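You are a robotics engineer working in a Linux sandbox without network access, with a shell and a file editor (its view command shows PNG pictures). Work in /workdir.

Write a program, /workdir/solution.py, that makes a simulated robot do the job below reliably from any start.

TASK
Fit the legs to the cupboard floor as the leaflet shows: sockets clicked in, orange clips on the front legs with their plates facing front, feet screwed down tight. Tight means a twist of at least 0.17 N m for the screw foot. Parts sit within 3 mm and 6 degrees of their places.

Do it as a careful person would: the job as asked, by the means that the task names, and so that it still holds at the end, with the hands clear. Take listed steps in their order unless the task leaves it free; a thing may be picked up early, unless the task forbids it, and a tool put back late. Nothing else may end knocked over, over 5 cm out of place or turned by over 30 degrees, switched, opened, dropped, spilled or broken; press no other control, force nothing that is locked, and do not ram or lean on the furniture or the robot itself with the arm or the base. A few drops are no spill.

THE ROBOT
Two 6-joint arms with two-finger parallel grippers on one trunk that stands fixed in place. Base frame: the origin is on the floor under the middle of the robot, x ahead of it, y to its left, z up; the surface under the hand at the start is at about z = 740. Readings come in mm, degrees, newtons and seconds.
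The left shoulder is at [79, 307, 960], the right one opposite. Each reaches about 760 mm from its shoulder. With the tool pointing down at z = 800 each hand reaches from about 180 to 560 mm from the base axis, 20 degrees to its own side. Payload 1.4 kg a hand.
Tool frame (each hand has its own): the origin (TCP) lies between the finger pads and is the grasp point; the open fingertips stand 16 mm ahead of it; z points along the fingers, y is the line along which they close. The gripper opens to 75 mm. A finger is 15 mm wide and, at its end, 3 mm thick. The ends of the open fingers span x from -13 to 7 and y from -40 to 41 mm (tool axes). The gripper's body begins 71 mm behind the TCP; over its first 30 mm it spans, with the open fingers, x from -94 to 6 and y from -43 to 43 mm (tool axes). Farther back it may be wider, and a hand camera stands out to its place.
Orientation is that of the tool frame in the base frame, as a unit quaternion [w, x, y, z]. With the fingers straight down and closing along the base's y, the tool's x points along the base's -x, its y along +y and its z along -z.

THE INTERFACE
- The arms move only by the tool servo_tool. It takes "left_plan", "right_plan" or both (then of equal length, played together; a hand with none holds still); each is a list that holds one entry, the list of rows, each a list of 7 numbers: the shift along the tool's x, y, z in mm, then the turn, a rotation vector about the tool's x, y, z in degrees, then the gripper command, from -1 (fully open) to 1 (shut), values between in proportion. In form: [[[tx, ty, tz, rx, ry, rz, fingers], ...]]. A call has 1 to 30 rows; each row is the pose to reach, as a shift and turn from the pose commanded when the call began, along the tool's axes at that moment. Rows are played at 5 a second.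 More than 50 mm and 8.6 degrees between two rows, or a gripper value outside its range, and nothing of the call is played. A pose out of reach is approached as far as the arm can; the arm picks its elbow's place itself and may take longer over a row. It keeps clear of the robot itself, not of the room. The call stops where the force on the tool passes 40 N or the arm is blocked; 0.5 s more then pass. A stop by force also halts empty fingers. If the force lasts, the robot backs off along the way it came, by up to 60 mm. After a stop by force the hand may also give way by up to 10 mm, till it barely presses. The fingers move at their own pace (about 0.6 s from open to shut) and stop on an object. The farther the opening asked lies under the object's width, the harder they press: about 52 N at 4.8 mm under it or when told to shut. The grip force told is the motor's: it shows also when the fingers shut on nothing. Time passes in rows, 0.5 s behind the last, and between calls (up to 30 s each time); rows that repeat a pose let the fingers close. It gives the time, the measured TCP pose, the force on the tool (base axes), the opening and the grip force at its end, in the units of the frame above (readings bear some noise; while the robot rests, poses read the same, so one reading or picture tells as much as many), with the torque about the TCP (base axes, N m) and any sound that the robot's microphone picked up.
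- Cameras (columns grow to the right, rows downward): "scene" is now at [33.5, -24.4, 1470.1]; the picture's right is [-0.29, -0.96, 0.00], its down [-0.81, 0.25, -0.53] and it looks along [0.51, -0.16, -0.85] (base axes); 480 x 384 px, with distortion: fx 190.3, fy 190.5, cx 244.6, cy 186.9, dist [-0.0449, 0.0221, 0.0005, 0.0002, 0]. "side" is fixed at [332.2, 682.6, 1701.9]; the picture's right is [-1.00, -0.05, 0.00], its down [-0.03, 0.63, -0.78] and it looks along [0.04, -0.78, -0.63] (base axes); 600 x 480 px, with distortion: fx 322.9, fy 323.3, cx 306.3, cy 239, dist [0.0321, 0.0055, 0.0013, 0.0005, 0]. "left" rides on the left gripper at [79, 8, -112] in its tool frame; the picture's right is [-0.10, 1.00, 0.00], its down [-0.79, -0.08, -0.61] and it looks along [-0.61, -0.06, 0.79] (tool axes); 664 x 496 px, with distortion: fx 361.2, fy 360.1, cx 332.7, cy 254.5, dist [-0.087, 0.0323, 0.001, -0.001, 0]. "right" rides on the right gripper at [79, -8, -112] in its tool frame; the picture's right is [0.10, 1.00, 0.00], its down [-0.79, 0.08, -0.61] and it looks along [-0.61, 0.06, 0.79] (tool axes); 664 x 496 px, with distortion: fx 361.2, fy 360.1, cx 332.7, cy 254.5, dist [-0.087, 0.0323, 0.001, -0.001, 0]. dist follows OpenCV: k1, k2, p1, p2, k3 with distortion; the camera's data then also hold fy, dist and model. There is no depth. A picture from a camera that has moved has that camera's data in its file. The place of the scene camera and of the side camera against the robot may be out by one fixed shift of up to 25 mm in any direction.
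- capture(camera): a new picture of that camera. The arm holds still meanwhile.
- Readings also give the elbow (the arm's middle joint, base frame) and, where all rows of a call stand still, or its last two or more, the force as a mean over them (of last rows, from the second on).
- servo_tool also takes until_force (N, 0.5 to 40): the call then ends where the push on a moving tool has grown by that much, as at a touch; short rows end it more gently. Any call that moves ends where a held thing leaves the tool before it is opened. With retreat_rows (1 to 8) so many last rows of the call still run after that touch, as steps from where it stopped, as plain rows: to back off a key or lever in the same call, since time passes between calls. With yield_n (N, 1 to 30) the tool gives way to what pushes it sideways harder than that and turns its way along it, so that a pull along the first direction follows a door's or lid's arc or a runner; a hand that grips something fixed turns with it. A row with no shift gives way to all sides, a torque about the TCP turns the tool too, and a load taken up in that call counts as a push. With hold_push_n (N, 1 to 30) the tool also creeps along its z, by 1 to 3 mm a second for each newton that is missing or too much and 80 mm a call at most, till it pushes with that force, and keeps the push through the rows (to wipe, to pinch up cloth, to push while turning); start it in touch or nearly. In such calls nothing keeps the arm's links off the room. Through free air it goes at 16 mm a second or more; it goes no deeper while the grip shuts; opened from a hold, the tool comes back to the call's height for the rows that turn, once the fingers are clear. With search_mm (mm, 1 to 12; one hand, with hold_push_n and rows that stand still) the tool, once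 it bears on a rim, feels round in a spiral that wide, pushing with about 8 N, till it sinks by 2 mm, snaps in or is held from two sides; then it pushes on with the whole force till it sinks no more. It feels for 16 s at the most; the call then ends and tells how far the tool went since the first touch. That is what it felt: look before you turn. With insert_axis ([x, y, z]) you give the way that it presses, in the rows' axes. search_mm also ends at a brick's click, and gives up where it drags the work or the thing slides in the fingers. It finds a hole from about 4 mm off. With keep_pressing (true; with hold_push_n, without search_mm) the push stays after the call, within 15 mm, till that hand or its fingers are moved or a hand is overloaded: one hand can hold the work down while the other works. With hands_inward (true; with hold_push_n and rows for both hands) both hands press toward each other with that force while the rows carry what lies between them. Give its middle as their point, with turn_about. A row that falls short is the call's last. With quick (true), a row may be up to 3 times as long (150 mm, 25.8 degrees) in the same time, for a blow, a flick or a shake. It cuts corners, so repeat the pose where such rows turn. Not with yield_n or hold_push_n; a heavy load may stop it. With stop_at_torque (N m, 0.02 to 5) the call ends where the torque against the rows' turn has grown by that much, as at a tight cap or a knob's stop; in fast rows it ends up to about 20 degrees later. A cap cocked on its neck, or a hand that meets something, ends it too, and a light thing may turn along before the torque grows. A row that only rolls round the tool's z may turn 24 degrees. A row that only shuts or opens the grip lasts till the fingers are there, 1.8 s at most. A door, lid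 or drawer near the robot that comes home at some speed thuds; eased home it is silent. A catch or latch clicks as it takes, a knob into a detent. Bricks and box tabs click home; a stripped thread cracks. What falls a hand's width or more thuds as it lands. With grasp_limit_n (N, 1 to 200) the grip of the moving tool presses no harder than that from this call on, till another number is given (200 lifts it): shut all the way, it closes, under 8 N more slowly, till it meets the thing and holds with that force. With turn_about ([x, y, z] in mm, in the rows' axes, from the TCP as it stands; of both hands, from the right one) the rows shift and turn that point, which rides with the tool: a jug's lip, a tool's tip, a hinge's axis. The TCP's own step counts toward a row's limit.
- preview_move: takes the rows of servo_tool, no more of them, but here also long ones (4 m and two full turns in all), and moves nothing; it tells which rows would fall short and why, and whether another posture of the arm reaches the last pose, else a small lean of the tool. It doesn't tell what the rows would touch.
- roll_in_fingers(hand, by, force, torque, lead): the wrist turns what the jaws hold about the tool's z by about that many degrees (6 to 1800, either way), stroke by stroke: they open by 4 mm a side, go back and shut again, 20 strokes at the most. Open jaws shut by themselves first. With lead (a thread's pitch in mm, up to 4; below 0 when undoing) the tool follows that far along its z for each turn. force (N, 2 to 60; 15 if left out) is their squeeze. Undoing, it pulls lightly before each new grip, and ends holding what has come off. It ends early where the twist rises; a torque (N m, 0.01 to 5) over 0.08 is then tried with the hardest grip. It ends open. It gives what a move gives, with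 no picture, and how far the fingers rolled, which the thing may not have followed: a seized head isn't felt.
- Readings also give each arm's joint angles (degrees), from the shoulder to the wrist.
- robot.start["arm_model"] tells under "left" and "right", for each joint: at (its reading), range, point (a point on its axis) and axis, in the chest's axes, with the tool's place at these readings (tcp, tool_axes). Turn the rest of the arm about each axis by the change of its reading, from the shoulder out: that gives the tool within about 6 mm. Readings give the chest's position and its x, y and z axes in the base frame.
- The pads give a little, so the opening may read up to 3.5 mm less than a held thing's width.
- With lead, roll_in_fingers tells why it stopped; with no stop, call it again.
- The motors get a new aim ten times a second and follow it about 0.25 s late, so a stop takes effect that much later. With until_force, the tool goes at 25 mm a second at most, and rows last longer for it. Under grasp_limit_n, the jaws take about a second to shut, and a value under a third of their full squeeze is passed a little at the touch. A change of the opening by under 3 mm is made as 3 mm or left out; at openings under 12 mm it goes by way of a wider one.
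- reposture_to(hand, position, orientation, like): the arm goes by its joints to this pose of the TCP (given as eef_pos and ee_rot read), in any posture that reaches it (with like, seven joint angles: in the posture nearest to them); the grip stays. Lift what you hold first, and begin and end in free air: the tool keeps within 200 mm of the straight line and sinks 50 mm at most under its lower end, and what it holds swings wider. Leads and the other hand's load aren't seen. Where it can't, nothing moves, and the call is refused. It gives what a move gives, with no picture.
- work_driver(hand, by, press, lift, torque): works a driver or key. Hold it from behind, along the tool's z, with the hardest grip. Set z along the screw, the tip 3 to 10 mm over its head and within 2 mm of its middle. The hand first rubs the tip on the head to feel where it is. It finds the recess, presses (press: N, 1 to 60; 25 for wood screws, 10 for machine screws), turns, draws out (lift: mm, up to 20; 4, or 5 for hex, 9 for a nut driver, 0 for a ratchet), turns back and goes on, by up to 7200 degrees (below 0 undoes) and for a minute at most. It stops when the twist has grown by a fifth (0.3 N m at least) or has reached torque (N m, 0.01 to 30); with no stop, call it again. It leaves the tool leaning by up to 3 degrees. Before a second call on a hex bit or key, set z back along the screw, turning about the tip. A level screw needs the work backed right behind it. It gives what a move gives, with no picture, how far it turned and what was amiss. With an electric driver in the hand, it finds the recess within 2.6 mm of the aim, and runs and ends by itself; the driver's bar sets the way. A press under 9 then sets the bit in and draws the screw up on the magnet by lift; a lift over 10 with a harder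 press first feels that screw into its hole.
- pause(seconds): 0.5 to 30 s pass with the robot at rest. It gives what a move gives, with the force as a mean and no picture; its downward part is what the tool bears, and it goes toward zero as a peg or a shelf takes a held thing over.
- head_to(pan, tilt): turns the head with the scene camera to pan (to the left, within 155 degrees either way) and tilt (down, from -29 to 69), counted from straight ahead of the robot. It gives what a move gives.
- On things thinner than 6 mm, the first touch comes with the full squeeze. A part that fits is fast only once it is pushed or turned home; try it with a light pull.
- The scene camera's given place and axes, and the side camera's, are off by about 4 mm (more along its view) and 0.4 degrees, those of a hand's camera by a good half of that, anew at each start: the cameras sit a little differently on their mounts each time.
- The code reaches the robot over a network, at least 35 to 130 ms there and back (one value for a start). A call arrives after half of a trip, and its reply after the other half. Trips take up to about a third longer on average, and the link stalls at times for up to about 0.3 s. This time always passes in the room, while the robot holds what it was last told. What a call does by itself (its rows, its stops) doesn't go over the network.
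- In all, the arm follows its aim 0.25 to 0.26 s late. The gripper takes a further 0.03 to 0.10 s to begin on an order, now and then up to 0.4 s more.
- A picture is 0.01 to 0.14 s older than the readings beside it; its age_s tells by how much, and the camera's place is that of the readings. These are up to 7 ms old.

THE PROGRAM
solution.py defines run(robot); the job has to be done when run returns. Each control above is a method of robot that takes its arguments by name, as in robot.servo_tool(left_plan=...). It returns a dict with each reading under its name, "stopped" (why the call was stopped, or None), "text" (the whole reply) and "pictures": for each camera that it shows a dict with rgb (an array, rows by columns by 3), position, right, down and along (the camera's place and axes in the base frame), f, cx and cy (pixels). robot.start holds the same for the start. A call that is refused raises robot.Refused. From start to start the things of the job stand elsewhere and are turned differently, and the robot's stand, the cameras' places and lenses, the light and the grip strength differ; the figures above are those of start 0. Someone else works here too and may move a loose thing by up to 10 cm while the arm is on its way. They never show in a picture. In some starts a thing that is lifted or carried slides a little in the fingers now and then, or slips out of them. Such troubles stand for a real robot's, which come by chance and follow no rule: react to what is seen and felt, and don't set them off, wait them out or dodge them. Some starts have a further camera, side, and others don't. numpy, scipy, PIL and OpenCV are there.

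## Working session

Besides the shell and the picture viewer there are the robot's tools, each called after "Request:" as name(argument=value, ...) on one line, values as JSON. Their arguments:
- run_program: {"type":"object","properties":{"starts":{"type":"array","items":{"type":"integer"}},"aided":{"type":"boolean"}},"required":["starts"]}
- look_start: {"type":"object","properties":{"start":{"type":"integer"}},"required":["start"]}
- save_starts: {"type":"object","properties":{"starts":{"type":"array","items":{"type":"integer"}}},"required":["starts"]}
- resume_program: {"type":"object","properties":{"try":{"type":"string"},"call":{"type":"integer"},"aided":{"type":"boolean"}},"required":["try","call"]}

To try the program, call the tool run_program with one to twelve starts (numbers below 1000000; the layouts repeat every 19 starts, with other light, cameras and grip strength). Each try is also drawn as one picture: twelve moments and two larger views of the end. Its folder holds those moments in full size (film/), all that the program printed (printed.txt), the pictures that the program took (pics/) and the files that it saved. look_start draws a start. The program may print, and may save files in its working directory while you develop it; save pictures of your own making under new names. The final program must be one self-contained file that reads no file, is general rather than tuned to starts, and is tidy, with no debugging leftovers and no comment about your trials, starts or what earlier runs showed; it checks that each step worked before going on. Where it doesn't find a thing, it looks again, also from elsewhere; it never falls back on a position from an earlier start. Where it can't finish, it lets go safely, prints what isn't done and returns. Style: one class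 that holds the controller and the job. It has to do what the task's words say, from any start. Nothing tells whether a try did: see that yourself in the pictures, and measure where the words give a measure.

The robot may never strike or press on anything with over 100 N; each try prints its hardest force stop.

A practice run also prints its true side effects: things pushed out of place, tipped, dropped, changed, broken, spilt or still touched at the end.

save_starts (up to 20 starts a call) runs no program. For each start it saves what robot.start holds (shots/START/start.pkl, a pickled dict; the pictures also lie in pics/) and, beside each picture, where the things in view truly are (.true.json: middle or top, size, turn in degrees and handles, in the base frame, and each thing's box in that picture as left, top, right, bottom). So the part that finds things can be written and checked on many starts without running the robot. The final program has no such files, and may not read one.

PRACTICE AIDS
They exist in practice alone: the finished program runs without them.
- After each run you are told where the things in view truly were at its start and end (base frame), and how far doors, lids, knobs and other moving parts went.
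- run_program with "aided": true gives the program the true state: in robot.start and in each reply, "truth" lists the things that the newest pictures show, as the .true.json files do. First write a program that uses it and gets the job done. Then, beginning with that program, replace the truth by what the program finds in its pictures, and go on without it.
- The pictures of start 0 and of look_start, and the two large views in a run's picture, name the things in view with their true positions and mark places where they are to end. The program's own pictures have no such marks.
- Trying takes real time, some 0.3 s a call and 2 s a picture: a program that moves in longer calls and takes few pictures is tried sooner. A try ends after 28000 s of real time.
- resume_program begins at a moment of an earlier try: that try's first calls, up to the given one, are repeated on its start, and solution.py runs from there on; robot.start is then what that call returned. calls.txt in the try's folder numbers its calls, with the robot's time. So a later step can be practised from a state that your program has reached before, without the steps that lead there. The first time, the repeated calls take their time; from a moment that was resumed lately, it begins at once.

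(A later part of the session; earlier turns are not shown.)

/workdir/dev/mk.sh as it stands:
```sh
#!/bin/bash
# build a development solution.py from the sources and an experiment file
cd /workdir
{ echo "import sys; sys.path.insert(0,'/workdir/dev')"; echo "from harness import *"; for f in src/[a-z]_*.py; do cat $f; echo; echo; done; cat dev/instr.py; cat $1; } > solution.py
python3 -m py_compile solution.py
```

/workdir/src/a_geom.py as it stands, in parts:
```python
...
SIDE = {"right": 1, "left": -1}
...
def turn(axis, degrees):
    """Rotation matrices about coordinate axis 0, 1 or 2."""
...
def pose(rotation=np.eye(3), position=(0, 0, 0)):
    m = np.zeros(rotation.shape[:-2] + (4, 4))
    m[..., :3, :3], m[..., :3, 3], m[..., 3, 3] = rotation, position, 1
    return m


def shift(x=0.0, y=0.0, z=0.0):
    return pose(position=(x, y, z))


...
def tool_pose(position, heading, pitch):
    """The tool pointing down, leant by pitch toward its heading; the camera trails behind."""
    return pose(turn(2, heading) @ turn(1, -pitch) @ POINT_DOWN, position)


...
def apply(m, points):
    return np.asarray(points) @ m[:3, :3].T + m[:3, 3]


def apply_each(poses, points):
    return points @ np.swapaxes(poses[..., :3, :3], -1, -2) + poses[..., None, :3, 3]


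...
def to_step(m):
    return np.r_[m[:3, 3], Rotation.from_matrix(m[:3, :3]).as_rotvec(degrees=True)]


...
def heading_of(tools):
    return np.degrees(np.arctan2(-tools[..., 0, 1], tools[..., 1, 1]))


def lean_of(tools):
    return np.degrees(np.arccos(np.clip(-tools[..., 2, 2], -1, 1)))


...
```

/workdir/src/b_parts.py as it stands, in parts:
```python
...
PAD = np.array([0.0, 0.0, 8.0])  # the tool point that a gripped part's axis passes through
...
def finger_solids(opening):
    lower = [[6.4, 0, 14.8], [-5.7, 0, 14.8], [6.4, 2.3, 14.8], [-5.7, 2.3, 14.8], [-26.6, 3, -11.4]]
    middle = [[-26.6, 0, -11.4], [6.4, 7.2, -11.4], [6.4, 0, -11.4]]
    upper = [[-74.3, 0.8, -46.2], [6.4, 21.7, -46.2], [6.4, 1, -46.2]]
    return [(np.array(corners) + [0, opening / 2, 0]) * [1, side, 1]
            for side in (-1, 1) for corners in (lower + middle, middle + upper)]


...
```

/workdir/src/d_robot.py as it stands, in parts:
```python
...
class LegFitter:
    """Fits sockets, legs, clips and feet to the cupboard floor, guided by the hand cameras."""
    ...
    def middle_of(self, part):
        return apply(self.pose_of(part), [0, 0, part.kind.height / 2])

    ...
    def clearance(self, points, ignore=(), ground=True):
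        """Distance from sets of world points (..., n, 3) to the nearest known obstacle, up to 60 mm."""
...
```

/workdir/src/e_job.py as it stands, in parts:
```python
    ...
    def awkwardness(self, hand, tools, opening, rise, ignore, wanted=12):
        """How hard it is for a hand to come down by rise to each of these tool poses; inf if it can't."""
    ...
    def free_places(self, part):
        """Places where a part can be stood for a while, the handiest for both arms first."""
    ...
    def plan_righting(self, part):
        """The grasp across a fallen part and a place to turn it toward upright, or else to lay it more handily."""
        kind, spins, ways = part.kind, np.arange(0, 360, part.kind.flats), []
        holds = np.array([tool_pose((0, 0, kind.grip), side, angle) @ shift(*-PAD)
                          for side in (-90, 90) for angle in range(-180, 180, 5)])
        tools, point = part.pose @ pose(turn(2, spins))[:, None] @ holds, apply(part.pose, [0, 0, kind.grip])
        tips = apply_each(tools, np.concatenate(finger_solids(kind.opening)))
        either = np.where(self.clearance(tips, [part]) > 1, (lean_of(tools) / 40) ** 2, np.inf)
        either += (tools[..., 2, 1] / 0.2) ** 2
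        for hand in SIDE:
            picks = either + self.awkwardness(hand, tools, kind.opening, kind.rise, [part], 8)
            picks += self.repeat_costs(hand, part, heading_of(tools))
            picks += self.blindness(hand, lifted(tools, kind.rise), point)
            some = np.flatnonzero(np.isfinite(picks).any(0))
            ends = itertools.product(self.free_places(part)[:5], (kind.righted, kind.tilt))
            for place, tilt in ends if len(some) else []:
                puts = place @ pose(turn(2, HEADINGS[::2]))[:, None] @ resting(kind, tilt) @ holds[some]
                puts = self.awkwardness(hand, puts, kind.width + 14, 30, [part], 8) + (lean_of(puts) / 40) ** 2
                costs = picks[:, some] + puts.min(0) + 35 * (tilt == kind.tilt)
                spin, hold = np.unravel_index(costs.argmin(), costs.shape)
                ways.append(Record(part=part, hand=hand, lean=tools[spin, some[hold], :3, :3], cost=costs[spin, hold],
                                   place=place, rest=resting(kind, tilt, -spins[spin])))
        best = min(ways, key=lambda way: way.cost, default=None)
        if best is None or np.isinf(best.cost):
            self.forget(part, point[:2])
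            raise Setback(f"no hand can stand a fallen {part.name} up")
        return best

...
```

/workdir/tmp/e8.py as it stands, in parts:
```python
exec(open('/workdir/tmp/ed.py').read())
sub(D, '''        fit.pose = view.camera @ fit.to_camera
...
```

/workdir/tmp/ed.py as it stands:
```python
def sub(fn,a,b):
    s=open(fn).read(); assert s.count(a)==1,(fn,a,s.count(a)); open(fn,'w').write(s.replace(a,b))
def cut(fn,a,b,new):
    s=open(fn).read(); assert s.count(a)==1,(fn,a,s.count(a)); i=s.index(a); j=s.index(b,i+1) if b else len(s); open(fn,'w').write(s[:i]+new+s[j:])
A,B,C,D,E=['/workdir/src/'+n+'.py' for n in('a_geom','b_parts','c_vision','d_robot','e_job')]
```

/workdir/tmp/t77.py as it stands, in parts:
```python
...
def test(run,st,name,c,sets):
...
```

```bash
cd /workdir && cat > tmp/t78.py <<'EOF'
src=open('/workdir/tmp/t77.py').read().split("if sys.argv[1]")[0]
exec(src)
_pr=LegFitter.plan_righting
def pr(self,part):
    kind, spins = part.kind, np.arange(0, 360, part.kind.flats)
    holds = np.array([tool_pose((0, 0, kind.grip), side, angle) @ shift(*-PAD) for side in (-90, 90) for angle in range(-180, 180, 5)])
    tools = part.pose @ pose(turn(2, spins))[:, None] @ holds
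    tips = apply_each(tools, np.concatenate(finger_solids(kind.opening)))
    c=self.clearance(tips,[part])
    print('\n  pose',to_step(part.pose).round(1),'axis',part.pose[:3,2].round(2),'grip',apply(part.pose,[0,0,kind.grip]).round(1),'tips ok',(c>1).sum(), 'places',[p[:2,3].round() for p in self.free_places(part)[:5]])
    print('  near',[(p.name,self.middle_of(p).round()) for p in self.parts if p is not part and np.linalg.norm(self.middle_of(p)-self.middle_of(part))<130],self.jig[:3,3].round() if self.jig is not None else None)
    for hand in SIDE:
        a=self.awkwardness(hand, tools, kind.opening, kind.rise, [part], 8)
        ok=np.isfinite(a); flat=np.abs(tools[...,2,1])<0.3
        print('  ',hand,'awk ok',ok.sum(),'both',(ok&(c>1)).sum(),[(round(float(heading_of(t))),round(float(lean_of(t))),round(float(t[2,1]),2),round(float(x),1),round(float(y),1)) for t,x,y in list(zip(tools[ok&flat],c[ok&flat],a[ok&flat]))[:30]])
    return _pr(self,part)
LegFitter.plan_righting=pr
test(21,26,'socket',(408,225),[range(45,48)])
test(21,25,'leg',(501,-215),[range(71,79)])
test(21,31,'leg',(566,-306),[range(62,65)])
EOF
python3 tmp/t78.py
```

```text
26 (408, 225) 45 47 [(0.75, [413, 225, 764], 108, 110), (0.53, [410, 220, 758], 0, 0)] | false [(0.45, [271, 404, 766], 108, 105)] 7 
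  pose [429.1 226.2 769.6  87.  -80.1 -57.8] axis [-0.9 -0.1 -0.3] grip [417.3 225.6 765.3] tips ok 0 places [array([333.,  40.]), array([331.,  90.]), array([335., -10.]), array([280., 240.]), array([360., 240.])]
  near [('socket', array([409., 148., 766.]))] [282. 399. 740.]
   right awk ok 2 both 0 [(4, 55, 0.03, -2.9, 8.8), (4, 55, 0.03, -2.9, 8.8)]
   left awk ok 32 both 0 [(4, 20, 0.03, -2.1, 10.4), (4, 15, 0.03, -1.8, 3.9), (4, 10, 0.03, -1.5, 2.8), (4, 5, 0.03, -1.1, 2.3), (4, 2, 0.03, -0.6, 2.3), (4, 5, 0.03, -1.1, 2.5), (4, 10, 0.03, -1.6, 2.8), (4, 15, 0.03, -2.0, 3.0), (4, 20, 0.03, -2.4, 3.2), (4, 25, 0.03, -2.7, 3.4), (4, 30, 0.03, -2.9, 3.5), (4, 35, 0.03, -3.0, 3.6), (4, 40, 0.03, -3.1, 3.6), (4, 45, 0.03, -3.1, 3.7), (4, 50, 0.03, -3.1, 3.8), (4, 55, 0.03, -2.9, 5.0), (4, 20, 0.03, -2.1, 10.4), (4, 15, 0.03, -1.8, 3.9), (4, 10, 0.03, -1.5, 2.8), (4, 5, 0.03, -1.1, 2.3), (4, 2, 0.03, -0.6, 2.3), (4, 5, 0.03, -1.1, 2.5), (4, 10, 0.03, -1.6, 2.8), (4, 15, 0.03, -2.0, 3.0), (4, 20, 0.03, -2.4, 3.2), (4, 25, 0.03, -2.7, 3.4), (4, 30, 0.03, -2.9, 3.5), (4, 35, 0.03, -3.0, 3.6), (4, 40, 0.03, -3.1, 3.6), (4, 45, 0.03, -3.1, 3.7)]
NOWAY
25 (501, -215) 71 78 [(0.75, [502, -218, 756], 95.5, 95), (0.63, [502, -218, 756], 95.5, 95)] | false [(0.49, [500, 225, 786], 0, 0)] 7 
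  pose [ 544.7 -202.9  760.8   97.2  -39.4  -71.1] axis [-0.9 -0.3 -0.1] grip [ 497.9 -219.7  756.1] tips ok 0 places [array([412.,  29.]), array([407.,  78.]), array([416., -21.]), array([ 240., -120.]), array([240., 200.])]
  near [('clip', array([ 489., -265.,  748.])), ('clip', array([ 391., -246.,  748.]))] [380. 397. 740.]
   right awk ok 64 both 0 []
   left awk ok 32 both 0 []
NOWAY
31 (566, -306) 62 64 [(0.87, [568, -308, 756], 95.5, 96), (0.87, [568, -308, 756], 95.5, 95)] | false [(0.55, [376, 135, 786], 0, 0)] 3 
  pose [ 546.4 -267.1  760.9   94.2   20.8   22.9] axis [ 0.5 -0.9 -0.1] grip [ 569.4 -311.2  756.1] tips ok 0 places [array([451., -70.]), array([451., -20.]), array([ 451., -120.]), array([240.,   0.]), array([240., -80.])]
  near [('clip', array([ 540., -352.,  748.]))] [327. 297. 740.]
   right awk ok 2 both 0 [(119, 19, 0.21, -1.7, 23.2), (119, 19, 0.21, -1.7, 23.2)]
   left awk ok 0 both 0 []
NOWAY
```

```bash
cd /workdir && cat > tmp/e9.py <<'EOF'
exec(open('/workdir/tmp/ed.py').read())
sub(E, "self.clearance(tips, [part]) > 1", "self.clearance(tips, self.parts) > 1")
EOF
python3 tmp/e9.py && dev/mk.sh dev/x8.py && python3 tmp/t77.py b; cat dev/x8.py dev/x7.py dev/x6.py
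```

```text
26 (408, 225) 45 47 [(0.75, [413, 225, 764], 108, 110), (0.53, [410, 220, 758], 0, 0)] | false [(0.45, [271, 404, 766], 108, 105)] 7 NOWAY
26 (408, 225) 49 51 [(0.67, [412, 224, 763], 108, 109), (0.54, [396, 217, 758], 180, 180)] | false [(0.77, [259, -52, 776], 0, 0)] 5 NOWAY
26 (408, 225) 60 67 [(0.76, [410, 225, 764], 108, 110), (0.58, [409, 226, 766], 131, 138)] | false [(0.55, [172, 87, 768], 33, 28)] 6 NOWAY
34 (202, 330) 40 43 [(0.76, [204, 328, 764], 108, 110), (0.76, [204, 328, 764], 108, 110)] | false [(0.53, [358, 337, 765], 108, 119)] 6 NOWAY
76 (570, 74) 103 106 [(0.9, [572, 75, 758], 180, 180), (0.9, [572, 75, 758], 180, 180)] | false [(0.71, [442, 27, 767], 33, 30)] 11 left (-60.2, -40) 0 112 3.8 0
26 (214, -255) 68 71 [(0.78, [214, -254, 758], 95.5, 98), (0.5, [217, -254, 786], 0, 0)] | false [(0.45, [181, -442, 786], 0, 0)] 5 right (-79.7, 22) -15 0 31.9 1
25 (501, -215) 71 78 [(0.75, [502, -218, 756], 95.5, 95), (0.63, [502, -218, 756], 95.5, 95)] | false [(0.49, [500, 225, 786], 0, 0)] 7 NOWAY
25 (501, -215) 79 86 [(0.77, [501, -201, 761], 95.5, 102)] | false [(0.43, [199, -389, 786], 0, 0)] 7 right (34.1, -46) -6 0 8.3 0
31 (566, -306) 62 64 [(0.87, [568, -308, 756], 95.5, 96), (0.87, [568, -308, 756], 95.5, 95)] | false [(0.55, [376, 135, 786], 0, 0)] 3 right (118.8, 14) 12 96 60.4 0
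class Dropper(Rec):
    """lets a carried part go now and then, to exercise the recovery"""
    def servo_tool(s,**k):
        f=s.fitter; h='left' if 'left_plan' in k else 'right'; p=f.held[h]; call=Rec.__getattr__(s,'servo_tool'); rows=k[h+'_plan'][0]
        if p is not None and len(k)==1 and len(rows)>=6 and p.kind is KINDS[p.name] and id(p.spread)!=0:
            done=sum(q.name==p.name and q.corner is not None for q in f.parts)
            if (p.name,done) in s.todo:
                s.todo.remove((p.name,done)); i=int(s.rng.integers(2,len(rows))); w=1-(p.kind.width+7)/37.5
                part=[list(r) for r in rows[:i+1]]+[list(rows[i])]*2
                part=part[:i]+[r[:6]+[w] for r in part[i:]]
                call(**{h+'_plan':[part[:30]]}); o=call(**{h+'_plan':[[[0.]*6+[1.]]]}); log('DROPPED',p.name,o[h+'_eef_pos'],'#',s.n); return o
        return call(**k)
def run(robot):
    r=Dropper(robot); r.rng=np.random.default_rng(int(abs(sum(robot.start['right_eef_pos'])*10+robot.start['pictures']['left']['rgb'].sum())))
    r.todo=[('socket',i) for i in range(4)]
    r.fitter=LegFitter(r); fa=LegFitter.fit_all; LegFitter.fit_all=lambda s,n: n=='socket' and fa(s,n)
    global print; print=log
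    go(r.fitter)
class Dropper(Rec):
    """lets a carried part go now and then, to exercise the recovery"""
    def servo_tool(s,**k):
        f=s.fitter; h='left' if 'left_plan' in k else 'right'; p=f.held[h]; call=Rec.__getattr__(s,'servo_tool'); rows=k[h+'_plan'][0]
        if p is not None and len(k)==1 and len(rows)>=6 and p.kind is KINDS[p.name] and id(p.spread)!=0:
            done=sum(q.name==p.name and q.corner is not None for q in f.parts)
            if (p.name,done) in s.todo:
                s.todo.remove((p.name,done)); i=int(s.rng.integers(2,len(rows))); w=1-(p.kind.width+7)/37.5
                part=[list(r) for r in rows[:i+1]]+[list(rows[i])]*2
                part=part[:i]+[r[:6]+[w] for r in part[i:]]
                call(**{h+'_plan':[part[:30]]}); o=call(**{h+'_plan':[[[0.]*6+[1.]]]}); log('DROPPED',p.name,o[h+'_eef_pos'],'#',s.n); return o
        return call(**k)
def run(robot):
    r=Dropper(robot); r.rng=np.random.default_rng(int(abs(sum(robot.start['right_eef_pos'])*10+robot.start['pictures']['left']['rgb'].sum())))
    r.todo=[(n,int(r.rng.integers(KINDS[n].count))) for n in KINDS]
    r.fitter=LegFitter(r); go(r.fitter)
def run(robot):
    go(LegFitter(Rec(robot)))
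```

```bash
cd /workdir && cat > tmp/e10.py <<'EOF'
exec(open('/workdir/tmp/ed.py').read())
sub(E, """        tips = apply_each(tools, np.concatenate(finger_solids(kind.opening)))
        either = np.where(self.clearance(tips, self.parts) > 1, (lean_of(tools) / 40) ** 2, np.inf)
        either += (tools[..., 2, 1] / 0.2) ** 2
""", """        gap = self.clearance(apply_each(tools, np.concatenate(finger_solids(kind.opening))), self.parts)
        either = np.where(gap > -3, np.maximum(2 - gap, 0) ** 2, np.inf)
        either += (lean_of(tools) / 40) ** 2 + (tools[..., 2, 1] / 0.2) ** 2
""")
EOF
python3 tmp/e10.py && dev/mk.sh dev/x8.py && python3 tmp/t77.py b; sed -i 's/self.clearance(tips,\[part\])/self.clearance(tips,self.parts)/; s/^test(21,26.*/test(23,34,"socket",(202,330),[range(40,44)])/' tmp/t78.py; python3 tmp/t78.py
```

```text
26 (408, 225) 45 47 [(0.75, [413, 225, 764], 108, 110), (0.53, [410, 220, 758], 0, 0)] | false [(0.45, [271, 404, 766], 108, 105)] 7 left (3.6, -55) 2 30 32.7 0
26 (408, 225) 49 51 [(0.67, [412, 224, 763], 108, 109), (0.54, [396, 217, 758], 180, 180)] | false [(0.77, [259, -52, 776], 0, 0)] 5 left (2.6, -54) 0 30 23.2 0
26 (408, 225) 60 67 [(0.76, [410, 225, 764], 108, 110), (0.58, [409, 226, 766], 131, 138)] | false [(0.55, [172, 87, 768], 33, 28)] 6 left (3.3, -55) 1 30 26.9 0
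34 (202, 330) 40 43 [(0.76, [204, 328, 764], 108, 110), (0.76, [204, 328, 764], 108, 110)] | false [(0.53, [358, 337, 765], 108, 119)] 6 NOWAY
76 (570, 74) 103 106 [(0.9, [572, 75, 758], 180, 180), (0.9, [572, 75, 758], 180, 180)] | false [(0.71, [442, 27, 767], 33, 30)] 11 left (-60.2, -40) 0 112 3.8 0
26 (214, -255) 68 71 [(0.78, [214, -254, 758], 95.5, 98), (0.5, [217, -254, 786], 0, 0)] | false [(0.45, [181, -442, 786], 0, 0)] 6 right (-79.7, 22) -15 0 32.1 1
25 (501, -215) 71 78 [(0.75, [502, -218, 756], 95.5, 95), (0.63, [502, -218, 756], 95.5, 95)] | false [(0.49, [500, 225, 786], 0, 0)] 8 right (17.9, -47) -19 0 37.3 1
25 (501, -215) 79 86 [(0.77, [501, -201, 761], 95.5, 102)] | false [(0.43, [199, -389, 786], 0, 0)] 8 right (34.1, -46) -6 0 8.3 1
31 (566, -306) 62 64 [(0.87, [568, -308, 756], 95.5, 96), (0.87, [568, -308, 756], 95.5, 95)] | false [(0.55, [376, 135, 786], 0, 0)] 4 right (118.8, 14) 12 96 60.4 0
34 (202, 330) 40 43 [(0.76, [204, 328, 764], 108, 110), (0.76, [204, 328, 764], 108, 110)] | false [(0.53, [358, 337, 765], 108, 119)] 7 
  pose [196.  342.  769.3 106.7  28.2  19.8] axis [ 0.5 -0.8 -0.3] grip [201.8 331.7 765.2] tips ok 40 places [array([426., -12.]), array([425.,  37.]), array([427., -62.]), array([240.,   0.]), array([240., -80.])]
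  near [('foot', array([267., 318., 756.]))] [329. 344. 740.]
   right awk ok 0 both 0 []
   left awk ok 0 both 0 []
NOWAY
25 (501, -215) 71 78 [(0.75, [502, -218, 756], 95.5, 95), (0.63, [502, -218, 756], 95.5, 95)] | false [(0.49, [500, 225, 786], 0, 0)] 8 
  pose [ 544.7 -202.9  760.8   97.2  -39.4  -71.1] axis [-0.9 -0.3 -0.1] grip [ 497.9 -219.7  756.1] tips ok 216 places [array([412.,  29.]), array([407.,  78.]), array([416., -21.]), array([ 240., -120.]), array([240., 200.])]
  near [('clip', array([ 489., -265.,  748.])), ('clip', array([ 391., -246.,  748.]))] [380. 397. 740.]
   right awk ok 64 both 0 []
   left awk ok 32 both 0 []
right (17.9, -47) -19 0 37.3 1
31 (566, -306) 62 64 [(0.87, [568, -308, 756], 95.5, 96), (0.87, [568, -308, 756], 95.5, 95)] | false [(0.55, [376, 135, 786], 0, 0)] 3 
  pose [ 546.4 -267.1  760.9   94.2   20.8   22.9] axis [ 0.5 -0.9 -0.1] grip [ 569.4 -311.2  756.1] tips ok 180 places [array([451., -70.]), array([451., -20.]), array([ 451., -120.]), array([240.,   0.]), array([240., -80.])]
  near [('clip', array([ 540., -352.,  748.]))] [327. 297. 740.]
   right awk ok 2 both 2 [(119, 19, 0.21, 1.9, 23.2), (119, 19, 0.21, 1.9, 23.2)]
   left awk ok 0 both 0 []
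right (118.8, 14) 12 96 60.4 1
```

Request:
run_program(starts=[76,81], aided=true)

```text
start 76: the program ran to its end; ended at 506 s after 309 calls; force stops 0; side effects: none; picture: runs/027_start76/film.png
truly, at the start (base frame, mm): cupboard floor middle [453.0, -126.0, 749.0], turned -9.0 degrees; cabinet leg middle [296.0, -362.0, 786.0], turned -77.0 degrees; cabinet leg middle [411.0, -320.0, 786.0], turned -78.0 degrees; cabinet leg middle [485.0, -320.0, 786.0], turned -76.0 degrees; cabinet leg middle [559.0, -349.0, 786.0], turned -68.0 degrees; plinth clip middle [364.0, -406.0, 748.0], turned -86.0 degrees; plinth clip middle [442.0, -418.0, 748.0], turned -133.0 degrees; leg socket middle [326.0, 128.0, 757.0], turned -90.0 degrees; screw foot middle [544.0, 157.0, 756.0], turned 21.0 degrees; leg socket middle [401.0, 74.0, 757.0], turned -102.0 degrees; screw foot middle [437.0, 151.0, 756.0], turned 75.0 degrees; leg socket middle [486.0, 73.0, 757.0], turned -76.0 degrees; screw foot middle [692.0, 97.0, 756.0], turned 54.0 degrees; leg socket middle [579.0, 76.0, 757.0], turned -97.0 degrees; screw foot middle [517.0, 265.0, 756.0], turned 35.0 degrees; star knob middle [386.0, 390.0, 832.0], turned -90.0 degrees
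truly, at the end (base frame, mm): cupboard floor middle [454.0, -125.0, 749.0], turned -9.0 degrees; cabinet leg middle [296.0, -362.0, 786.0], turned -77.0 degrees; cabinet leg middle [411.0, -320.0, 786.0], turned -78.0 degrees; cabinet leg middle [485.0, -320.0, 786.0], turned -76.0 degrees; cabinet leg middle [559.0, -349.0, 786.0], turned -68.0 degrees; plinth clip middle [364.0, -406.0, 748.0], turned -86.0 degrees; plinth clip middle [442.0, -418.0, 748.0], turned -133.0 degrees; leg socket middle [339.0, -183.0, 766.0], turned -99.0 degrees; screw foot middle [545.0, 160.0, 756.0], turned 18.0 degrees; leg socket middle [571.0, -58.0, 766.0], turned 171.0 degrees; screw foot middle [436.0, 153.0, 756.0], turned 73.0 degrees; leg socket middle [546.0, -216.0, 766.0], turned 171.0 degrees; screw foot middle [692.0, 97.0, 756.0], turned 54.0 degrees; leg socket middle [364.0, -25.0, 766.0], turned -99.0 degrees; screw foot middle [517.0, 265.0, 756.0], turned 35.0 degrees; star knob middle [386.0, 390.0, 832.0], turned -90.0 degrees

start 81: the program ran to its end; ended at 429 s after 287 calls; force stops 0; side effects: none; picture: runs/027_start81/film.png
truly, at the start (base frame, mm): cupboard floor middle [345.0, -15.0, 749.0], turned -90.0 degrees; cabinet leg middle [202.0, -270.0, 786.0], turned -68.0 degrees; cabinet leg middle [269.0, -206.0, 786.0], turned -83.0 degrees; cabinet leg middle [396.0, -211.0, 786.0], turned -80.0 degrees; cabinet leg middle [497.0, -207.0, 786.0], turned -45.0 degrees; plinth clip middle [299.0, -294.0, 748.0], turned -80.0 degrees; plinth clip middle [489.0, -302.0, 748.0], turned -122.0 degrees; leg socket middle [221.0, 217.0, 757.0], turned -166.0 degrees; screw foot middle [201.0, 301.0, 756.0], turned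 140.0 degrees; leg socket middle [311.0, 233.0, 757.0], turned -92.0 degrees; screw foot middle [458.0, 382.0, 756.0], turned -25.0 degrees; leg socket middle [387.0, 214.0, 757.0], turned -110.0 degrees; screw foot middle [360.0, 317.0, 756.0], turned 136.0 degrees; leg socket middle [473.0, 245.0, 757.0], turned -79.0 degrees; screw foot middle [621.0, 296.0, 756.0], turned -51.0 degrees; star knob middle [286.0, 490.0, 832.0], turned -90.0 degrees
truly, at the end (base frame, mm): cupboard floor middle [346.0, -15.0, 749.0], turned -90.0 degrees; cabinet leg middle [202.0, -270.0, 786.0], turned -68.0 degrees; cabinet leg middle [269.0, -206.0, 786.0], turned -83.0 degrees; cabinet leg middle [396.0, -211.0, 786.0], turned -80.0 degrees; cabinet leg middle [497.0, -207.0, 786.0], turned -45.0 degrees; plinth clip middle [299.0, -294.0, 748.0], turned -80.0 degrees; plinth clip middle [489.0, -302.0, 748.0], turned -122.0 degrees; leg socket middle [270.0, 90.0, 766.0], turned -180.0 degrees; screw foot middle [201.0, 301.0, 756.0], turned 140.0 degrees; leg socket middle [430.0, 90.0, 766.0], turned -90.0 degrees; screw foot middle [458.0, 382.0, 756.0], turned -25.0 degrees; leg socket middle [270.0, -120.0, 766.0], turned -180.0 degrees; screw foot middle [360.0, 317.0, 756.0], turned 136.0 degrees; leg socket middle [430.0, -120.0, 766.0], turned -180.0 degrees; screw foot middle [621.0, 296.0, 756.0], turned -51.0 degrees; star knob middle [286.0, 490.0, 832.0], turned -90.0 degrees
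```

```bash
cd /workdir && for s in 76 81; do echo == $s; grep -E "SETBACK|DROPPED|FOUND|SEARCHED|RIGHTING|CRASH|END|Trying" runs/027_start$s/printed.txt | cut -c1-200; done
```

```text
== 76
== 81
```

Request:
run_program(starts=[79,96,97,99,101,103,105,107,109,111], aided=true)

```text
start 79: the program ran to its end; ended at 590 s after 355 calls; force stops 0; side effects: none; picture: runs/028_start79/film.png
truly, at the start (base frame, mm): cupboard floor middle [356.0, -118.0, 749.0], turned -88.0 degrees; cabinet leg middle [278.0, -317.0, 786.0], turned -101.0 degrees; cabinet leg middle [356.0, -321.0, 786.0], turned -92.0 degrees; cabinet leg middle [439.0, -315.0, 786.0], turned -87.0 degrees; cabinet leg middle [525.0, -363.0, 786.0], turned -49.0 degrees; plinth clip middle [281.0, -388.0, 748.0], turned -82.0 degrees; plinth clip middle [378.0, -391.0, 748.0], turned -147.0 degrees; leg socket middle [252.0, 112.0, 757.0], turned -97.0 degrees; screw foot middle [351.0, 196.0, 756.0], turned -6.0 degrees; leg socket middle [364.0, 97.0, 757.0], turned 176.0 degrees; screw foot middle [264.0, 209.0, 756.0], turned 8.0 degrees; leg socket middle [441.0, 94.0, 757.0], turned -83.0 degrees; screw foot middle [680.0, 139.0, 756.0], turned 111.0 degrees; leg socket middle [518.0, 128.0, 757.0], turned -80.0 degrees; screw foot middle [522.0, 211.0, 756.0], turned 112.0 degrees; star knob middle [336.0, 390.0, 832.0], turned -90.0 degrees
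truly, at the end (base frame, mm): cupboard floor middle [357.0, -119.0, 749.0], turned -88.0 degrees; cabinet leg middle [278.0, -317.0, 786.0], turned -101.0 degrees; cabinet leg middle [356.0, -321.0, 786.0], turned -92.0 degrees; cabinet leg middle [439.0, -315.0, 786.0], turned -87.0 degrees; cabinet leg middle [525.0, -363.0, 786.0], turned -49.0 degrees; plinth clip middle [281.0, -388.0, 748.0], turned -82.0 degrees; plinth clip middle [378.0, -391.0, 748.0], turned -147.0 degrees; leg socket middle [278.0, -16.0, 766.0], turned -88.0 degrees; screw foot middle [351.0, 196.0, 756.0], turned -6.0 degrees; leg socket middle [445.0, -221.0, 766.0], turned -178.0 degrees; screw foot middle [264.0, 209.0, 756.0], turned 8.0 degrees; leg socket middle [438.0, -11.0, 766.0], turned -178.0 degrees; screw foot middle [680.0, 139.0, 756.0], turned 111.0 degrees; leg socket middle [285.0, -226.0, 766.0], turned -178.0 degrees; screw foot middle [522.0, 211.0, 756.0], turned 112.0 degrees; star knob middle [336.0, 390.0, 832.0], turned -90.0 degrees

start 96: the program ran to its end; ended at 629 s after 405 calls; force stops 0; side effects: none; picture: runs/028_start96/film.png
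truly, at the start (base frame, mm): cupboard floor middle [356.0, 87.0, 749.0], turned -13.0 degrees; cabinet leg middle [193.0, -142.0, 786.0], turned -55.0 degrees; cabinet leg middle [278.0, -112.0, 786.0], turned -102.0 degrees; cabinet leg middle [362.0, -107.0, 786.0], turned -84.0 degrees; cabinet leg middle [486.0, -165.0, 786.0], turned -70.0 degrees; plinth clip middle [278.0, -182.0, 748.0], turned -81.0 degrees; plinth clip middle [399.0, -176.0, 748.0], turned -146.0 degrees; leg socket middle [224.0, 316.0, 757.0], turned -90.0 degrees; screw foot middle [229.0, 395.0, 756.0], turned -164.0 degrees; leg socket middle [308.0, 291.0, 757.0], turned -97.0 degrees; screw foot middle [442.0, 402.0, 756.0], turned -98.0 degrees; leg socket middle [397.0, 288.0, 757.0], turned -90.0 degrees; screw foot middle [339.0, 394.0, 756.0], turned 139.0 degrees; leg socket middle [528.0, 309.0, 757.0], turned -89.0 degrees; screw foot middle [584.0, 397.0, 756.0], turned 105.0 degrees; star knob middle [286.0, 590.0, 832.0], turned -90.0 degrees
truly, at the end (base frame, mm): cupboard floor middle [356.0, 87.0, 749.0], turned -13.0 degrees; cabinet leg middle [193.0, -142.0, 786.0], turned -55.0 degrees; cabinet leg middle [278.0, -112.0, 786.0], turned -102.0 degrees; cabinet leg middle [362.0, -107.0, 786.0], turned -84.0 degrees; cabinet leg middle [486.0, -165.0, 786.0], turned -70.0 degrees; plinth clip middle [278.0, -182.0, 748.0], turned -81.0 degrees; plinth clip middle [399.0, -176.0, 748.0], turned -146.0 degrees; leg socket middle [272.0, 193.0, 766.0], turned -103.0 degrees; screw foot middle [229.0, 395.0, 756.0], turned -164.0 degrees; leg socket middle [237.0, 36.0, 766.0], turned -13.0 degrees; screw foot middle [442.0, 402.0, 756.0], turned -98.0 degrees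; leg socket middle [442.0, -9.0, 766.0], turned -103.0 degrees; screw foot middle [339.0, 394.0, 756.0], turned 139.0 degrees; leg socket middle [477.0, 147.0, 766.0], turned -13.0 degrees; screw foot middle [584.0, 397.0, 756.0], turned 105.0 degrees; star knob middle [286.0, 590.0, 832.0], turned -90.0 degrees

start 97: the program ran to its end; ended at 863 s after 492 calls; force stops 0; side effects: none; picture: runs/028_start97/film.png
truly, at the start (base frame, mm): cupboard floor middle [327.0, -108.0, 749.0], turned -86.0 degrees; cabinet leg middle [204.0, -326.0, 786.0], turned -94.0 degrees; cabinet leg middle [337.0, -324.0, 786.0], turned -78.0 degrees; cabinet leg middle [405.0, -312.0, 786.0], turned 31.0 degrees; cabinet leg middle [514.0, -268.0, 786.0], turned -52.0 degrees; plinth clip middle [241.0, -412.0, 748.0], turned -72.0 degrees; plinth clip middle [419.0, -399.0, 748.0], turned -140.0 degrees; leg socket middle [214.0, 133.0, 757.0], turned -88.0 degrees; screw foot middle [210.0, 216.0, 756.0], turned 87.0 degrees; leg socket middle [309.0, 101.0, 757.0], turned -106.0 degrees; screw foot middle [333.0, 216.0, 756.0], turned -79.0 degrees; leg socket middle [384.0, 125.0, 757.0], turned -91.0 degrees; screw foot middle [606.0, 156.0, 756.0], turned 102.0 degrees; leg socket middle [494.0, 135.0, 757.0], turned -56.0 degrees; screw foot middle [436.0, 277.0, 756.0], turned 55.0 degrees; star knob middle [286.0, 390.0, 832.0], turned -90.0 degrees
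truly, at the end (base frame, mm): cupboard floor middle [327.0, -108.0, 749.0], turned -86.0 degrees; cabinet leg middle [204.0, -326.0, 786.0], turned -94.0 degrees; cabinet leg middle [337.0, -324.0, 786.0], turned -78.0 degrees; cabinet leg middle [405.0, -312.0, 786.0], turned 31.0 degrees; cabinet leg middle [514.0, -268.0, 786.0], turned -52.0 degrees; plinth clip middle [241.0, -412.0, 748.0], turned -72.0 degrees; plinth clip middle [419.0, -399.0, 748.0], turned -140.0 degrees; leg socket middle [244.0, -9.0, 766.0], turned -86.0 degrees; screw foot middle [210.0, 216.0, 756.0], turned 87.0 degrees; leg socket middle [419.0, -207.0, 766.0], turned -86.0 degrees; screw foot middle [333.0, 216.0, 756.0], turned -79.0 degrees; leg socket middle [259.0, -218.0, 766.0], turned 94.0 degrees; screw foot middle [606.0, 156.0, 756.0], turned 102.0 degrees; leg socket middle [404.0, 3.0, 766.0], turned 4.0 degrees; screw foot middle [436.0, 277.0, 756.0], turned 55.0 degrees; star knob middle [286.0, 390.0, 832.0], turned -90.0 degrees

start 99: the program ran to its end; ended at 852 s after 538 calls; force stops 0; side effects: none; picture: runs/028_start99/film.png
truly, at the start (base frame, mm): cupboard floor middle [346.0, 35.0, 749.0], turned -90.0 degrees; cabinet leg middle [227.0, -155.0, 786.0], turned -74.0 degrees; cabinet leg middle [292.0, -184.0, 786.0], turned -89.0 degrees; cabinet leg middle [407.0, -154.0, 786.0], turned -75.0 degrees; cabinet leg middle [480.0, -190.0, 786.0], turned -9.0 degrees; plinth clip middle [279.0, -252.0, 748.0], turned -51.0 degrees; plinth clip middle [394.0, -245.0, 748.0], turned -136.0 degrees; leg socket middle [208.0, 260.0, 757.0], turned -102.0 degrees; screw foot middle [181.0, 341.0, 756.0], turned 106.0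 degrees; leg socket middle [294.0, 257.0, 757.0], turned -78.0 degrees; screw foot middle [350.0, 386.0, 756.0], turned 51.0 degrees; leg socket middle [382.0, 298.0, 757.0], turned -101.0 degrees; screw foot middle [563.0, 321.0, 756.0], turned 3.0 degrees; leg socket middle [491.0, 238.0, 757.0], turned 24.0 degrees; screw foot middle [467.0, 439.0, 756.0], turned -134.0 degrees; cupboard legs leaflet middle [677.0, -53.0, 873.0], turned -85.0 degrees
truly, at the end (base frame, mm): cupboard floor middle [346.0, 35.0, 749.0], turned -90.0 degrees; cabinet leg middle [227.0, -155.0, 786.0], turned -74.0 degrees; cabinet leg middle [292.0, -184.0, 786.0], turned -89.0 degrees; cabinet leg middle [407.0, -154.0, 786.0], turned -75.0 degrees; cabinet leg middle [480.0, -190.0, 786.0], turned -9.0 degrees; plinth clip middle [279.0, -252.0, 748.0], turned -51.0 degrees; plinth clip middle [394.0, -245.0, 748.0], turned -136.0 degrees; leg socket middle [270.0, 140.0, 766.0], turned 0.0 degrees; screw foot middle [175.0, 345.0, 756.0], turned 111.0 degrees; leg socket middle [218.0, 331.0, 763.0], turned -163.0 degrees; screw foot middle [350.0, 386.0, 756.0], turned 51.0 degrees; leg socket middle [430.0, -70.0, 766.0], turned 180.0 degrees; screw foot middle [563.0, 321.0, 756.0], turned 3.0 degrees; leg socket middle [430.0, 140.0, 766.0], turned 0.0 degrees; screw foot middle [467.0, 439.0, 756.0], turned -134.0 degrees; star knob middle [286.0, 540.0, 832.0], turned -90.0 degrees

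start 101: the program ran to its end; ended at 426 s after 282 calls; force stops 0; side effects: none; picture: runs/028_start101/film.png
truly, at the start (base frame, mm): cupboard floor middle [406.0, 30.0, 749.0], turned -85.0 degrees; cabinet leg middle [310.0, -208.0, 786.0], turned -87.0 degrees; cabinet leg middle [395.0, -179.0, 786.0], turned -87.0 degrees; cabinet leg middle [601.0, -96.0, 786.0], turned -49.0 degrees; cabinet leg middle [602.0, -163.0, 786.0], turned -41.0 degrees; plinth clip middle [381.0, -245.0, 748.0], turned -74.0 degrees; plinth clip middle [481.0, -261.0, 748.0], turned -122.0 degrees; leg socket middle [303.0, 255.0, 757.0], turned -109.0 degrees; screw foot middle [295.0, 359.0, 756.0], turned 161.0 degrees; leg socket middle [390.0, 254.0, 757.0], turned 139.0 degrees; screw foot middle [380.0, 332.0, 756.0], turned -93.0 degrees; leg socket middle [471.0, 291.0, 757.0], turned -96.0 degrees; screw foot middle [526.0, 420.0, 756.0], turned 19.0 degrees; leg socket middle [575.0, 281.0, 757.0], turned -104.0 degrees; screw foot middle [687.0, 404.0, 756.0], turned 127.0 degrees; star knob middle [386.0, 540.0, 832.0], turned -90.0 degrees
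truly, at the end (base frame, mm): cupboard floor middle [406.0, 30.0, 749.0], turned -85.0 degrees; cabinet leg middle [310.0, -208.0, 786.0], turned -87.0 degrees; cabinet leg middle [395.0, -179.0, 786.0], turned -87.0 degrees; cabinet leg middle [601.0, -96.0, 786.0], turned -49.0 degrees; cabinet leg middle [602.0, -163.0, 786.0], turned -41.0 degrees; plinth clip middle [381.0, -245.0, 748.0], turned -74.0 degrees; plinth clip middle [481.0, -261.0, 748.0], turned -122.0 degrees; leg socket middle [321.0, 127.0, 766.0], turned -85.0 degrees; screw foot middle [295.0, 359.0, 756.0], turned 161.0 degrees; leg socket middle [500.0, -67.0, 766.0], turned -175.0 degrees; screw foot middle [380.0, 332.0, 756.0], turned -93.0 degrees; leg socket middle [341.0, -82.0, 766.0], turned -175.0 degrees; screw foot middle [526.0, 420.0, 756.0], turned 19.0 degrees; leg socket middle [481.0, 142.0, 766.0], turned -175.0 degrees; screw foot middle [687.0, 404.0, 756.0], turned 127.0 degrees; star knob middle [386.0, 540.0, 832.0], turned -90.0 degrees

start 103: the program ran to its end; ended at 449 s after 280 calls; force stops 0; side effects: none; picture: runs/028_start103/film.png
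truly, at the start (base frame, mm): cupboard floor middle [300.0, 40.0, 749.0], turned -87.0 degrees; cabinet leg middle [215.0, -224.0, 786.0], turned -80.0 degrees; cabinet leg middle [253.0, -159.0, 786.0], turned -80.0 degrees; cabinet leg middle [404.0, -149.0, 786.0], turned -89.0 degrees; cabinet leg middle [588.0, -132.0, 786.0], turned -13.0 degrees; plinth clip middle [296.0, -229.0, 748.0], turned -99.0 degrees; plinth clip middle [496.0, -182.0, 748.0], turned -145.0 degrees; leg socket middle [226.0, 238.0, 757.0], turned -90.0 degrees; screw foot middle [178.0, 315.0, 756.0], turned -78.0 degrees; leg socket middle [307.0, 264.0, 757.0], turned -92.0 degrees; screw foot middle [426.0, 300.0, 756.0], turned -4.0 degrees; leg socket middle [502.0, 133.0, 757.0], turned -74.0 degrees; screw foot middle [409.0, 383.0, 756.0], turned -47.0 degrees; leg socket middle [514.0, 250.0, 757.0], turned -87.0 degrees; screw foot middle [508.0, 426.0, 756.0], turned -64.0 degrees; star knob middle [286.0, 540.0, 832.0], turned -90.0 degrees
truly, at the end (base frame, mm): cupboard floor middle [300.0, 40.0, 749.0], turned -87.0 degrees; cabinet leg middle [215.0, -224.0, 786.0], turned -80.0 degrees; cabinet leg middle [253.0, -159.0, 786.0], turned -80.0 degrees; cabinet leg middle [404.0, -149.0, 786.0], turned -89.0 degrees; cabinet leg middle [588.0, -132.0, 786.0], turned -13.0 degrees; plinth clip middle [296.0, -229.0, 748.0], turned -99.0 degrees; plinth clip middle [496.0, -182.0, 748.0], turned -145.0 degrees; leg socket middle [220.0, 141.0, 766.0], turned -177.0 degrees; screw foot middle [178.0, 315.0, 756.0], turned -78.0 degrees; leg socket middle [230.0, -68.0, 766.0], turned -87.0 degrees; screw foot middle [426.0, 300.0, 756.0], turned -4.0 degrees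; leg socket middle [389.0, -61.0, 765.0], turned -87.0 degrees; screw foot middle [409.0, 383.0, 756.0], turned -47.0 degrees; leg socket middle [380.0, 149.0, 766.0], turned -87.0 degrees; screw foot middle [508.0, 426.0, 756.0], turned -64.0 degrees; star knob middle [286.0, 540.0, 832.0], turned -90.0 degrees

start 105: the program ran to its end; ended at 407 s after 276 calls; force stops 0; side effects: none; picture: runs/028_start105/film.png
truly, at the start (base frame, mm): cupboard floor middle [417.0, 19.0, 749.0], turned -91.0 degrees; cabinet leg middle [270.0, -199.0, 786.0], turned -103.0 degrees; cabinet leg middle [337.0, -175.0, 786.0], turned 31.0 degrees; cabinet leg middle [585.0, -106.0, 786.0], turned -74.0 degrees; cabinet leg middle [574.0, -187.0, 786.0], turned -55.0 degrees; plinth clip middle [397.0, -264.0, 748.0], turned -56.0 degrees; plinth clip middle [505.0, -196.0, 748.0], turned -158.0 degrees; leg socket middle [293.0, 237.0, 757.0], turned -97.0 degrees; screw foot middle [318.0, 337.0, 756.0], turned 130.0 degrees; leg socket middle [411.0, 247.0, 757.0], turned -103.0 degrees; screw foot middle [422.0, 345.0, 756.0], turned -107.0 degrees; leg socket middle [493.0, 242.0, 757.0], turned -112.0 degrees; screw foot middle [535.0, 389.0, 756.0], turned -18.0 degrees; leg socket middle [663.0, 189.0, 757.0], turned -105.0 degrees; screw foot middle [670.0, 330.0, 756.0], turned -120.0 degrees; star knob middle [386.0, 540.0, 832.0], turned -90.0 degrees
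truly, at the end (base frame, mm): cupboard floor middle [417.0, 19.0, 749.0], turned -90.0 degrees; cabinet leg middle [270.0, -199.0, 786.0], turned -103.0 degrees; cabinet leg middle [337.0, -175.0, 786.0], turned 31.0 degrees; cabinet leg middle [585.0, -106.0, 786.0], turned -74.0 degrees; cabinet leg middle [574.0, -187.0, 786.0], turned -55.0 degrees; plinth clip middle [397.0, -264.0, 748.0], turned -56.0 degrees; plinth clip middle [505.0, -196.0, 748.0], turned -158.0 degrees; leg socket middle [501.0, -86.0, 766.0], turned 180.0 degrees; screw foot middle [318.0, 337.0, 756.0], turned 130.0 degrees; leg socket middle [343.0, 125.0, 766.0], turned -90.0 degrees; screw foot middle [422.0, 345.0, 756.0], turned -107.0 degrees; leg socket middle [341.0, -85.0, 766.0], turned 180.0 degrees; screw foot middle [535.0, 389.0, 756.0], turned -18.0 degrees; leg socket middle [502.0, 124.0, 766.0], turned -90.0 degrees; screw foot middle [670.0, 330.0, 756.0], turned -120.0 degrees; star knob middle [386.0, 540.0, 832.0], turned -90.0 degrees

start 107: the program ran to its end; ended at 1272 s after 705 calls; force stops 0; side effects: none; picture: runs/028_start107/film.png
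truly, at the start (base frame, mm): cupboard floor middle [445.0, -69.0, 749.0], turned -90.0 degrees; cabinet leg middle [237.0, -252.0, 786.0], turned -89.0 degrees; cabinet leg middle [378.0, -274.0, 786.0], turned -94.0 degrees; cabinet leg middle [439.0, -266.0, 786.0], turned -91.0 degrees; cabinet leg middle [530.0, -264.0, 786.0], turned -69.0 degrees; plinth clip middle [277.0, -327.0, 748.0], turned -31.0 degrees; plinth clip middle [532.0, -347.0, 748.0], turned -142.0 degrees; leg socket middle [263.0, 10.0, 757.0], turned -110.0 degrees; screw foot middle [321.0, 235.0, 756.0], turned 143.0 degrees; leg socket middle [246.0, 95.0, 757.0], turned -91.0 degrees; screw foot middle [422.0, 270.0, 756.0], turned -13.0 degrees; leg socket middle [422.0, 177.0, 757.0], turned 172.0 degrees; screw foot middle [641.0, 234.0, 756.0], turned -27.0 degrees; leg socket middle [534.0, 135.0, 757.0], turned -95.0 degrees; screw foot middle [552.0, 208.0, 756.0], turned 99.0 degrees; star knob middle [336.0, 440.0, 832.0], turned -90.0 degrees
truly, at the end (base frame, mm): cupboard floor middle [445.0, -70.0, 749.0], turned -90.0 degrees; cabinet leg middle [237.0, -252.0, 786.0], turned -89.0 degrees; cabinet leg middle [378.0, -274.0, 786.0], turned -94.0 degrees; cabinet leg middle [439.0, -266.0, 786.0], turned -91.0 degrees; cabinet leg middle [530.0, -264.0, 786.0], turned -69.0 degrees; plinth clip middle [277.0, -327.0, 748.0], turned -31.0 degrees; plinth clip middle [532.0, -347.0, 748.0], turned -142.0 degrees; leg socket middle [530.0, -174.0, 766.0], turned -180.0 degrees; screw foot middle [321.0, 235.0, 756.0], turned 143.0 degrees; leg socket middle [370.0, -175.0, 766.0], turned 0.0 degrees; screw foot middle [422.0, 270.0, 756.0], turned -13.0 degrees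; leg socket middle [369.0, 35.0, 766.0], turned -180.0 degrees; screw foot middle [641.0, 234.0, 756.0], turned -27.0 degrees; leg socket middle [529.0, 36.0, 765.0], turned -180.0 degrees; screw foot middle [552.0, 210.0, 756.0], turned 97.0 degrees; star knob middle [336.0, 440.0, 832.0], turned -90.0 degrees

start 109: the program ran to its end; ended at 589 s after 360 calls; force stops 0; side effects: none; picture: runs/028_start109/film.png
truly, at the start (base frame, mm): cupboard floor middle [367.0, -9.0, 749.0], turned -84.0 degrees; cabinet leg middle [181.0, -178.0, 786.0], turned -83.0 degrees; cabinet leg middle [241.0, -216.0, 786.0], turned -69.0 degrees; cabinet leg middle [315.0, -214.0, 786.0], turned -75.0 degrees; cabinet leg middle [482.0, -262.0, 786.0], turned -92.0 degrees; plinth clip middle [223.0, -317.0, 748.0], turned -73.0 degrees; plinth clip middle [406.0, -241.0, 748.0], turned -148.0 degrees; leg socket middle [215.0, 198.0, 757.0], turned -96.0 degrees; screw foot middle [209.0, 304.0, 756.0], turned -163.0 degrees; leg socket middle [296.0, 211.0, 757.0], turned -98.0 degrees; screw foot middle [295.0, 302.0, 756.0], turned -78.0 degrees; leg socket middle [389.0, 242.0, 757.0], turned -94.0 degrees; screw foot middle [394.0, 318.0, 756.0], turned 96.0 degrees; leg socket middle [491.0, 207.0, 757.0], turned -74.0 degrees; screw foot middle [609.0, 253.0, 756.0], turned 85.0 degrees; cupboard legs leaflet middle [675.0, -84.0, 873.0], turned -97.0 degrees
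truly, at the end (base frame, mm): cupboard floor middle [368.0, -9.0, 749.0], turned -84.0 degrees; cabinet leg middle [181.0, -178.0, 786.0], turned -83.0 degrees; cabinet leg middle [241.0, -216.0, 786.0], turned -69.0 degrees; cabinet leg middle [315.0, -214.0, 786.0], turned -75.0 degrees; cabinet leg middle [482.0, -262.0, 786.0], turned -92.0 degrees; plinth clip middle [223.0, -317.0, 748.0], turned -73.0 degrees; plinth clip middle [406.0, -241.0, 748.0], turned -148.0 degrees; leg socket middle [281.0, 87.0, 766.0], turned -84.0 degrees; screw foot middle [209.0, 304.0, 756.0], turned -163.0 degrees; leg socket middle [440.0, 105.0, 766.0], turned -174.0 degrees; screw foot middle [295.0, 302.0, 756.0], turned -78.0 degrees; leg socket middle [304.0, -122.0, 766.0], turned -174.0 degrees; screw foot middle [394.0, 318.0, 756.0], turned 96.0 degrees; leg socket middle [463.0, -104.0, 766.0], turned -84.0 degrees; screw foot middle [609.0, 253.0, 756.0], turned 85.0 degrees; star knob middle [286.0, 490.0, 832.0], turned -90.0 degrees

start 111: the program ran to its end; ended at 357 s after 237 calls; force stops 0; side effects: none; picture: runs/028_start111/film.png
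truly, at the start (base frame, mm): cupboard floor middle [480.0, 24.0, 749.0], turned -93.0 degrees; cabinet leg middle [346.0, -190.0, 786.0], turned -81.0 degrees; cabinet leg middle [456.0, -179.0, 786.0], turned -87.0 degrees; cabinet leg middle [540.0, -172.0, 786.0], turned -75.0 degrees; cabinet leg middle [605.0, -210.0, 786.0], turned -100.0 degrees; plinth clip middle [435.0, -263.0, 748.0], turned -55.0 degrees; plinth clip middle [541.0, -241.0, 748.0], turned -111.0 degrees; leg socket middle [354.0, 229.0, 757.0], turned -96.0 degrees; screw foot middle [334.0, 321.0, 756.0], turned -86.0 degrees; leg socket middle [457.0, 245.0, 757.0], turned 171.0 degrees; screw foot middle [365.0, 387.0, 756.0], turned 31.0 degrees; leg socket middle [539.0, 227.0, 757.0], turned -94.0 degrees; screw foot middle [532.0, 363.0, 756.0], turned 13.0 degrees; leg socket middle [658.0, 257.0, 757.0], turned -50.0 degrees; screw foot middle [637.0, 354.0, 756.0], turned -131.0 degrees; star knob middle [436.0, 540.0, 832.0], turned -90.0 degrees
truly, at the end (base frame, mm): cupboard floor middle [480.0, 24.0, 749.0], turned -93.0 degrees; cabinet leg middle [346.0, -190.0, 786.0], turned -81.0 degrees; cabinet leg middle [456.0, -179.0, 786.0], turned -87.0 degrees; cabinet leg middle [540.0, -172.0, 786.0], turned -75.0 degrees; cabinet leg middle [605.0, -210.0, 786.0], turned -100.0 degrees; plinth clip middle [435.0, -263.0, 748.0], turned -55.0 degrees; plinth clip middle [541.0, -241.0, 748.0], turned -111.0 degrees; leg socket middle [410.0, 132.0, 766.0], turned 177.0 degrees; screw foot middle [334.0, 321.0, 756.0], turned -86.0 degrees; leg socket middle [559.0, -85.0, 766.0], turned 87.0 degrees; screw foot middle [365.0, 387.0, 756.0], turned 31.0 degrees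; leg socket middle [569.0, 124.0, 766.0], turned -93.0 degrees; screw foot middle [532.0, 363.0, 756.0], turned 13.0 degrees; leg socket middle [399.0, -78.0, 766.0], turned -93.0 degrees; screw foot middle [637.0, 354.0, 756.0], turned -131.0 degrees; star knob middle [436.0, 540.0, 832.0], turned -90.0 degrees
```

```bash
cd /workdir; ls runs/028_start99 | head; cat dev/stat.py | head -40; head -c 600 runs/028_start99/printed.txt
```

```text
calls.pkl
calls.txt
ck123.pkl
ck134.pkl
ck163.pkl
ck164.pkl
ck209.pkl
ck227.pkl
ck264.pkl
ck274.pkl
import sys,re,glob
for d in sorted(glob.glob(f'/workdir/runs/{int(sys.argv[1]):03d}_start*')):
    out=[];cur=None
    for l in open(d+'/log.txt'):
        if l.startswith('PLAN'): w=l.replace('[',' ').replace(']',' ').split(); cur=[w[1][0]+w[8][0]+w[4][0]+w[6].split('.')[0],[]]; out.append(cur)
        m=re.match(r'  PUSH \d+ rel \[(.*?)\]',l)
        if m and cur: cur[1].append([float(x) for x in m.group(1).split()])
    print(d.split('start')[1],' '.join(f'{a}:{len(b)}' for a,b in out))
```

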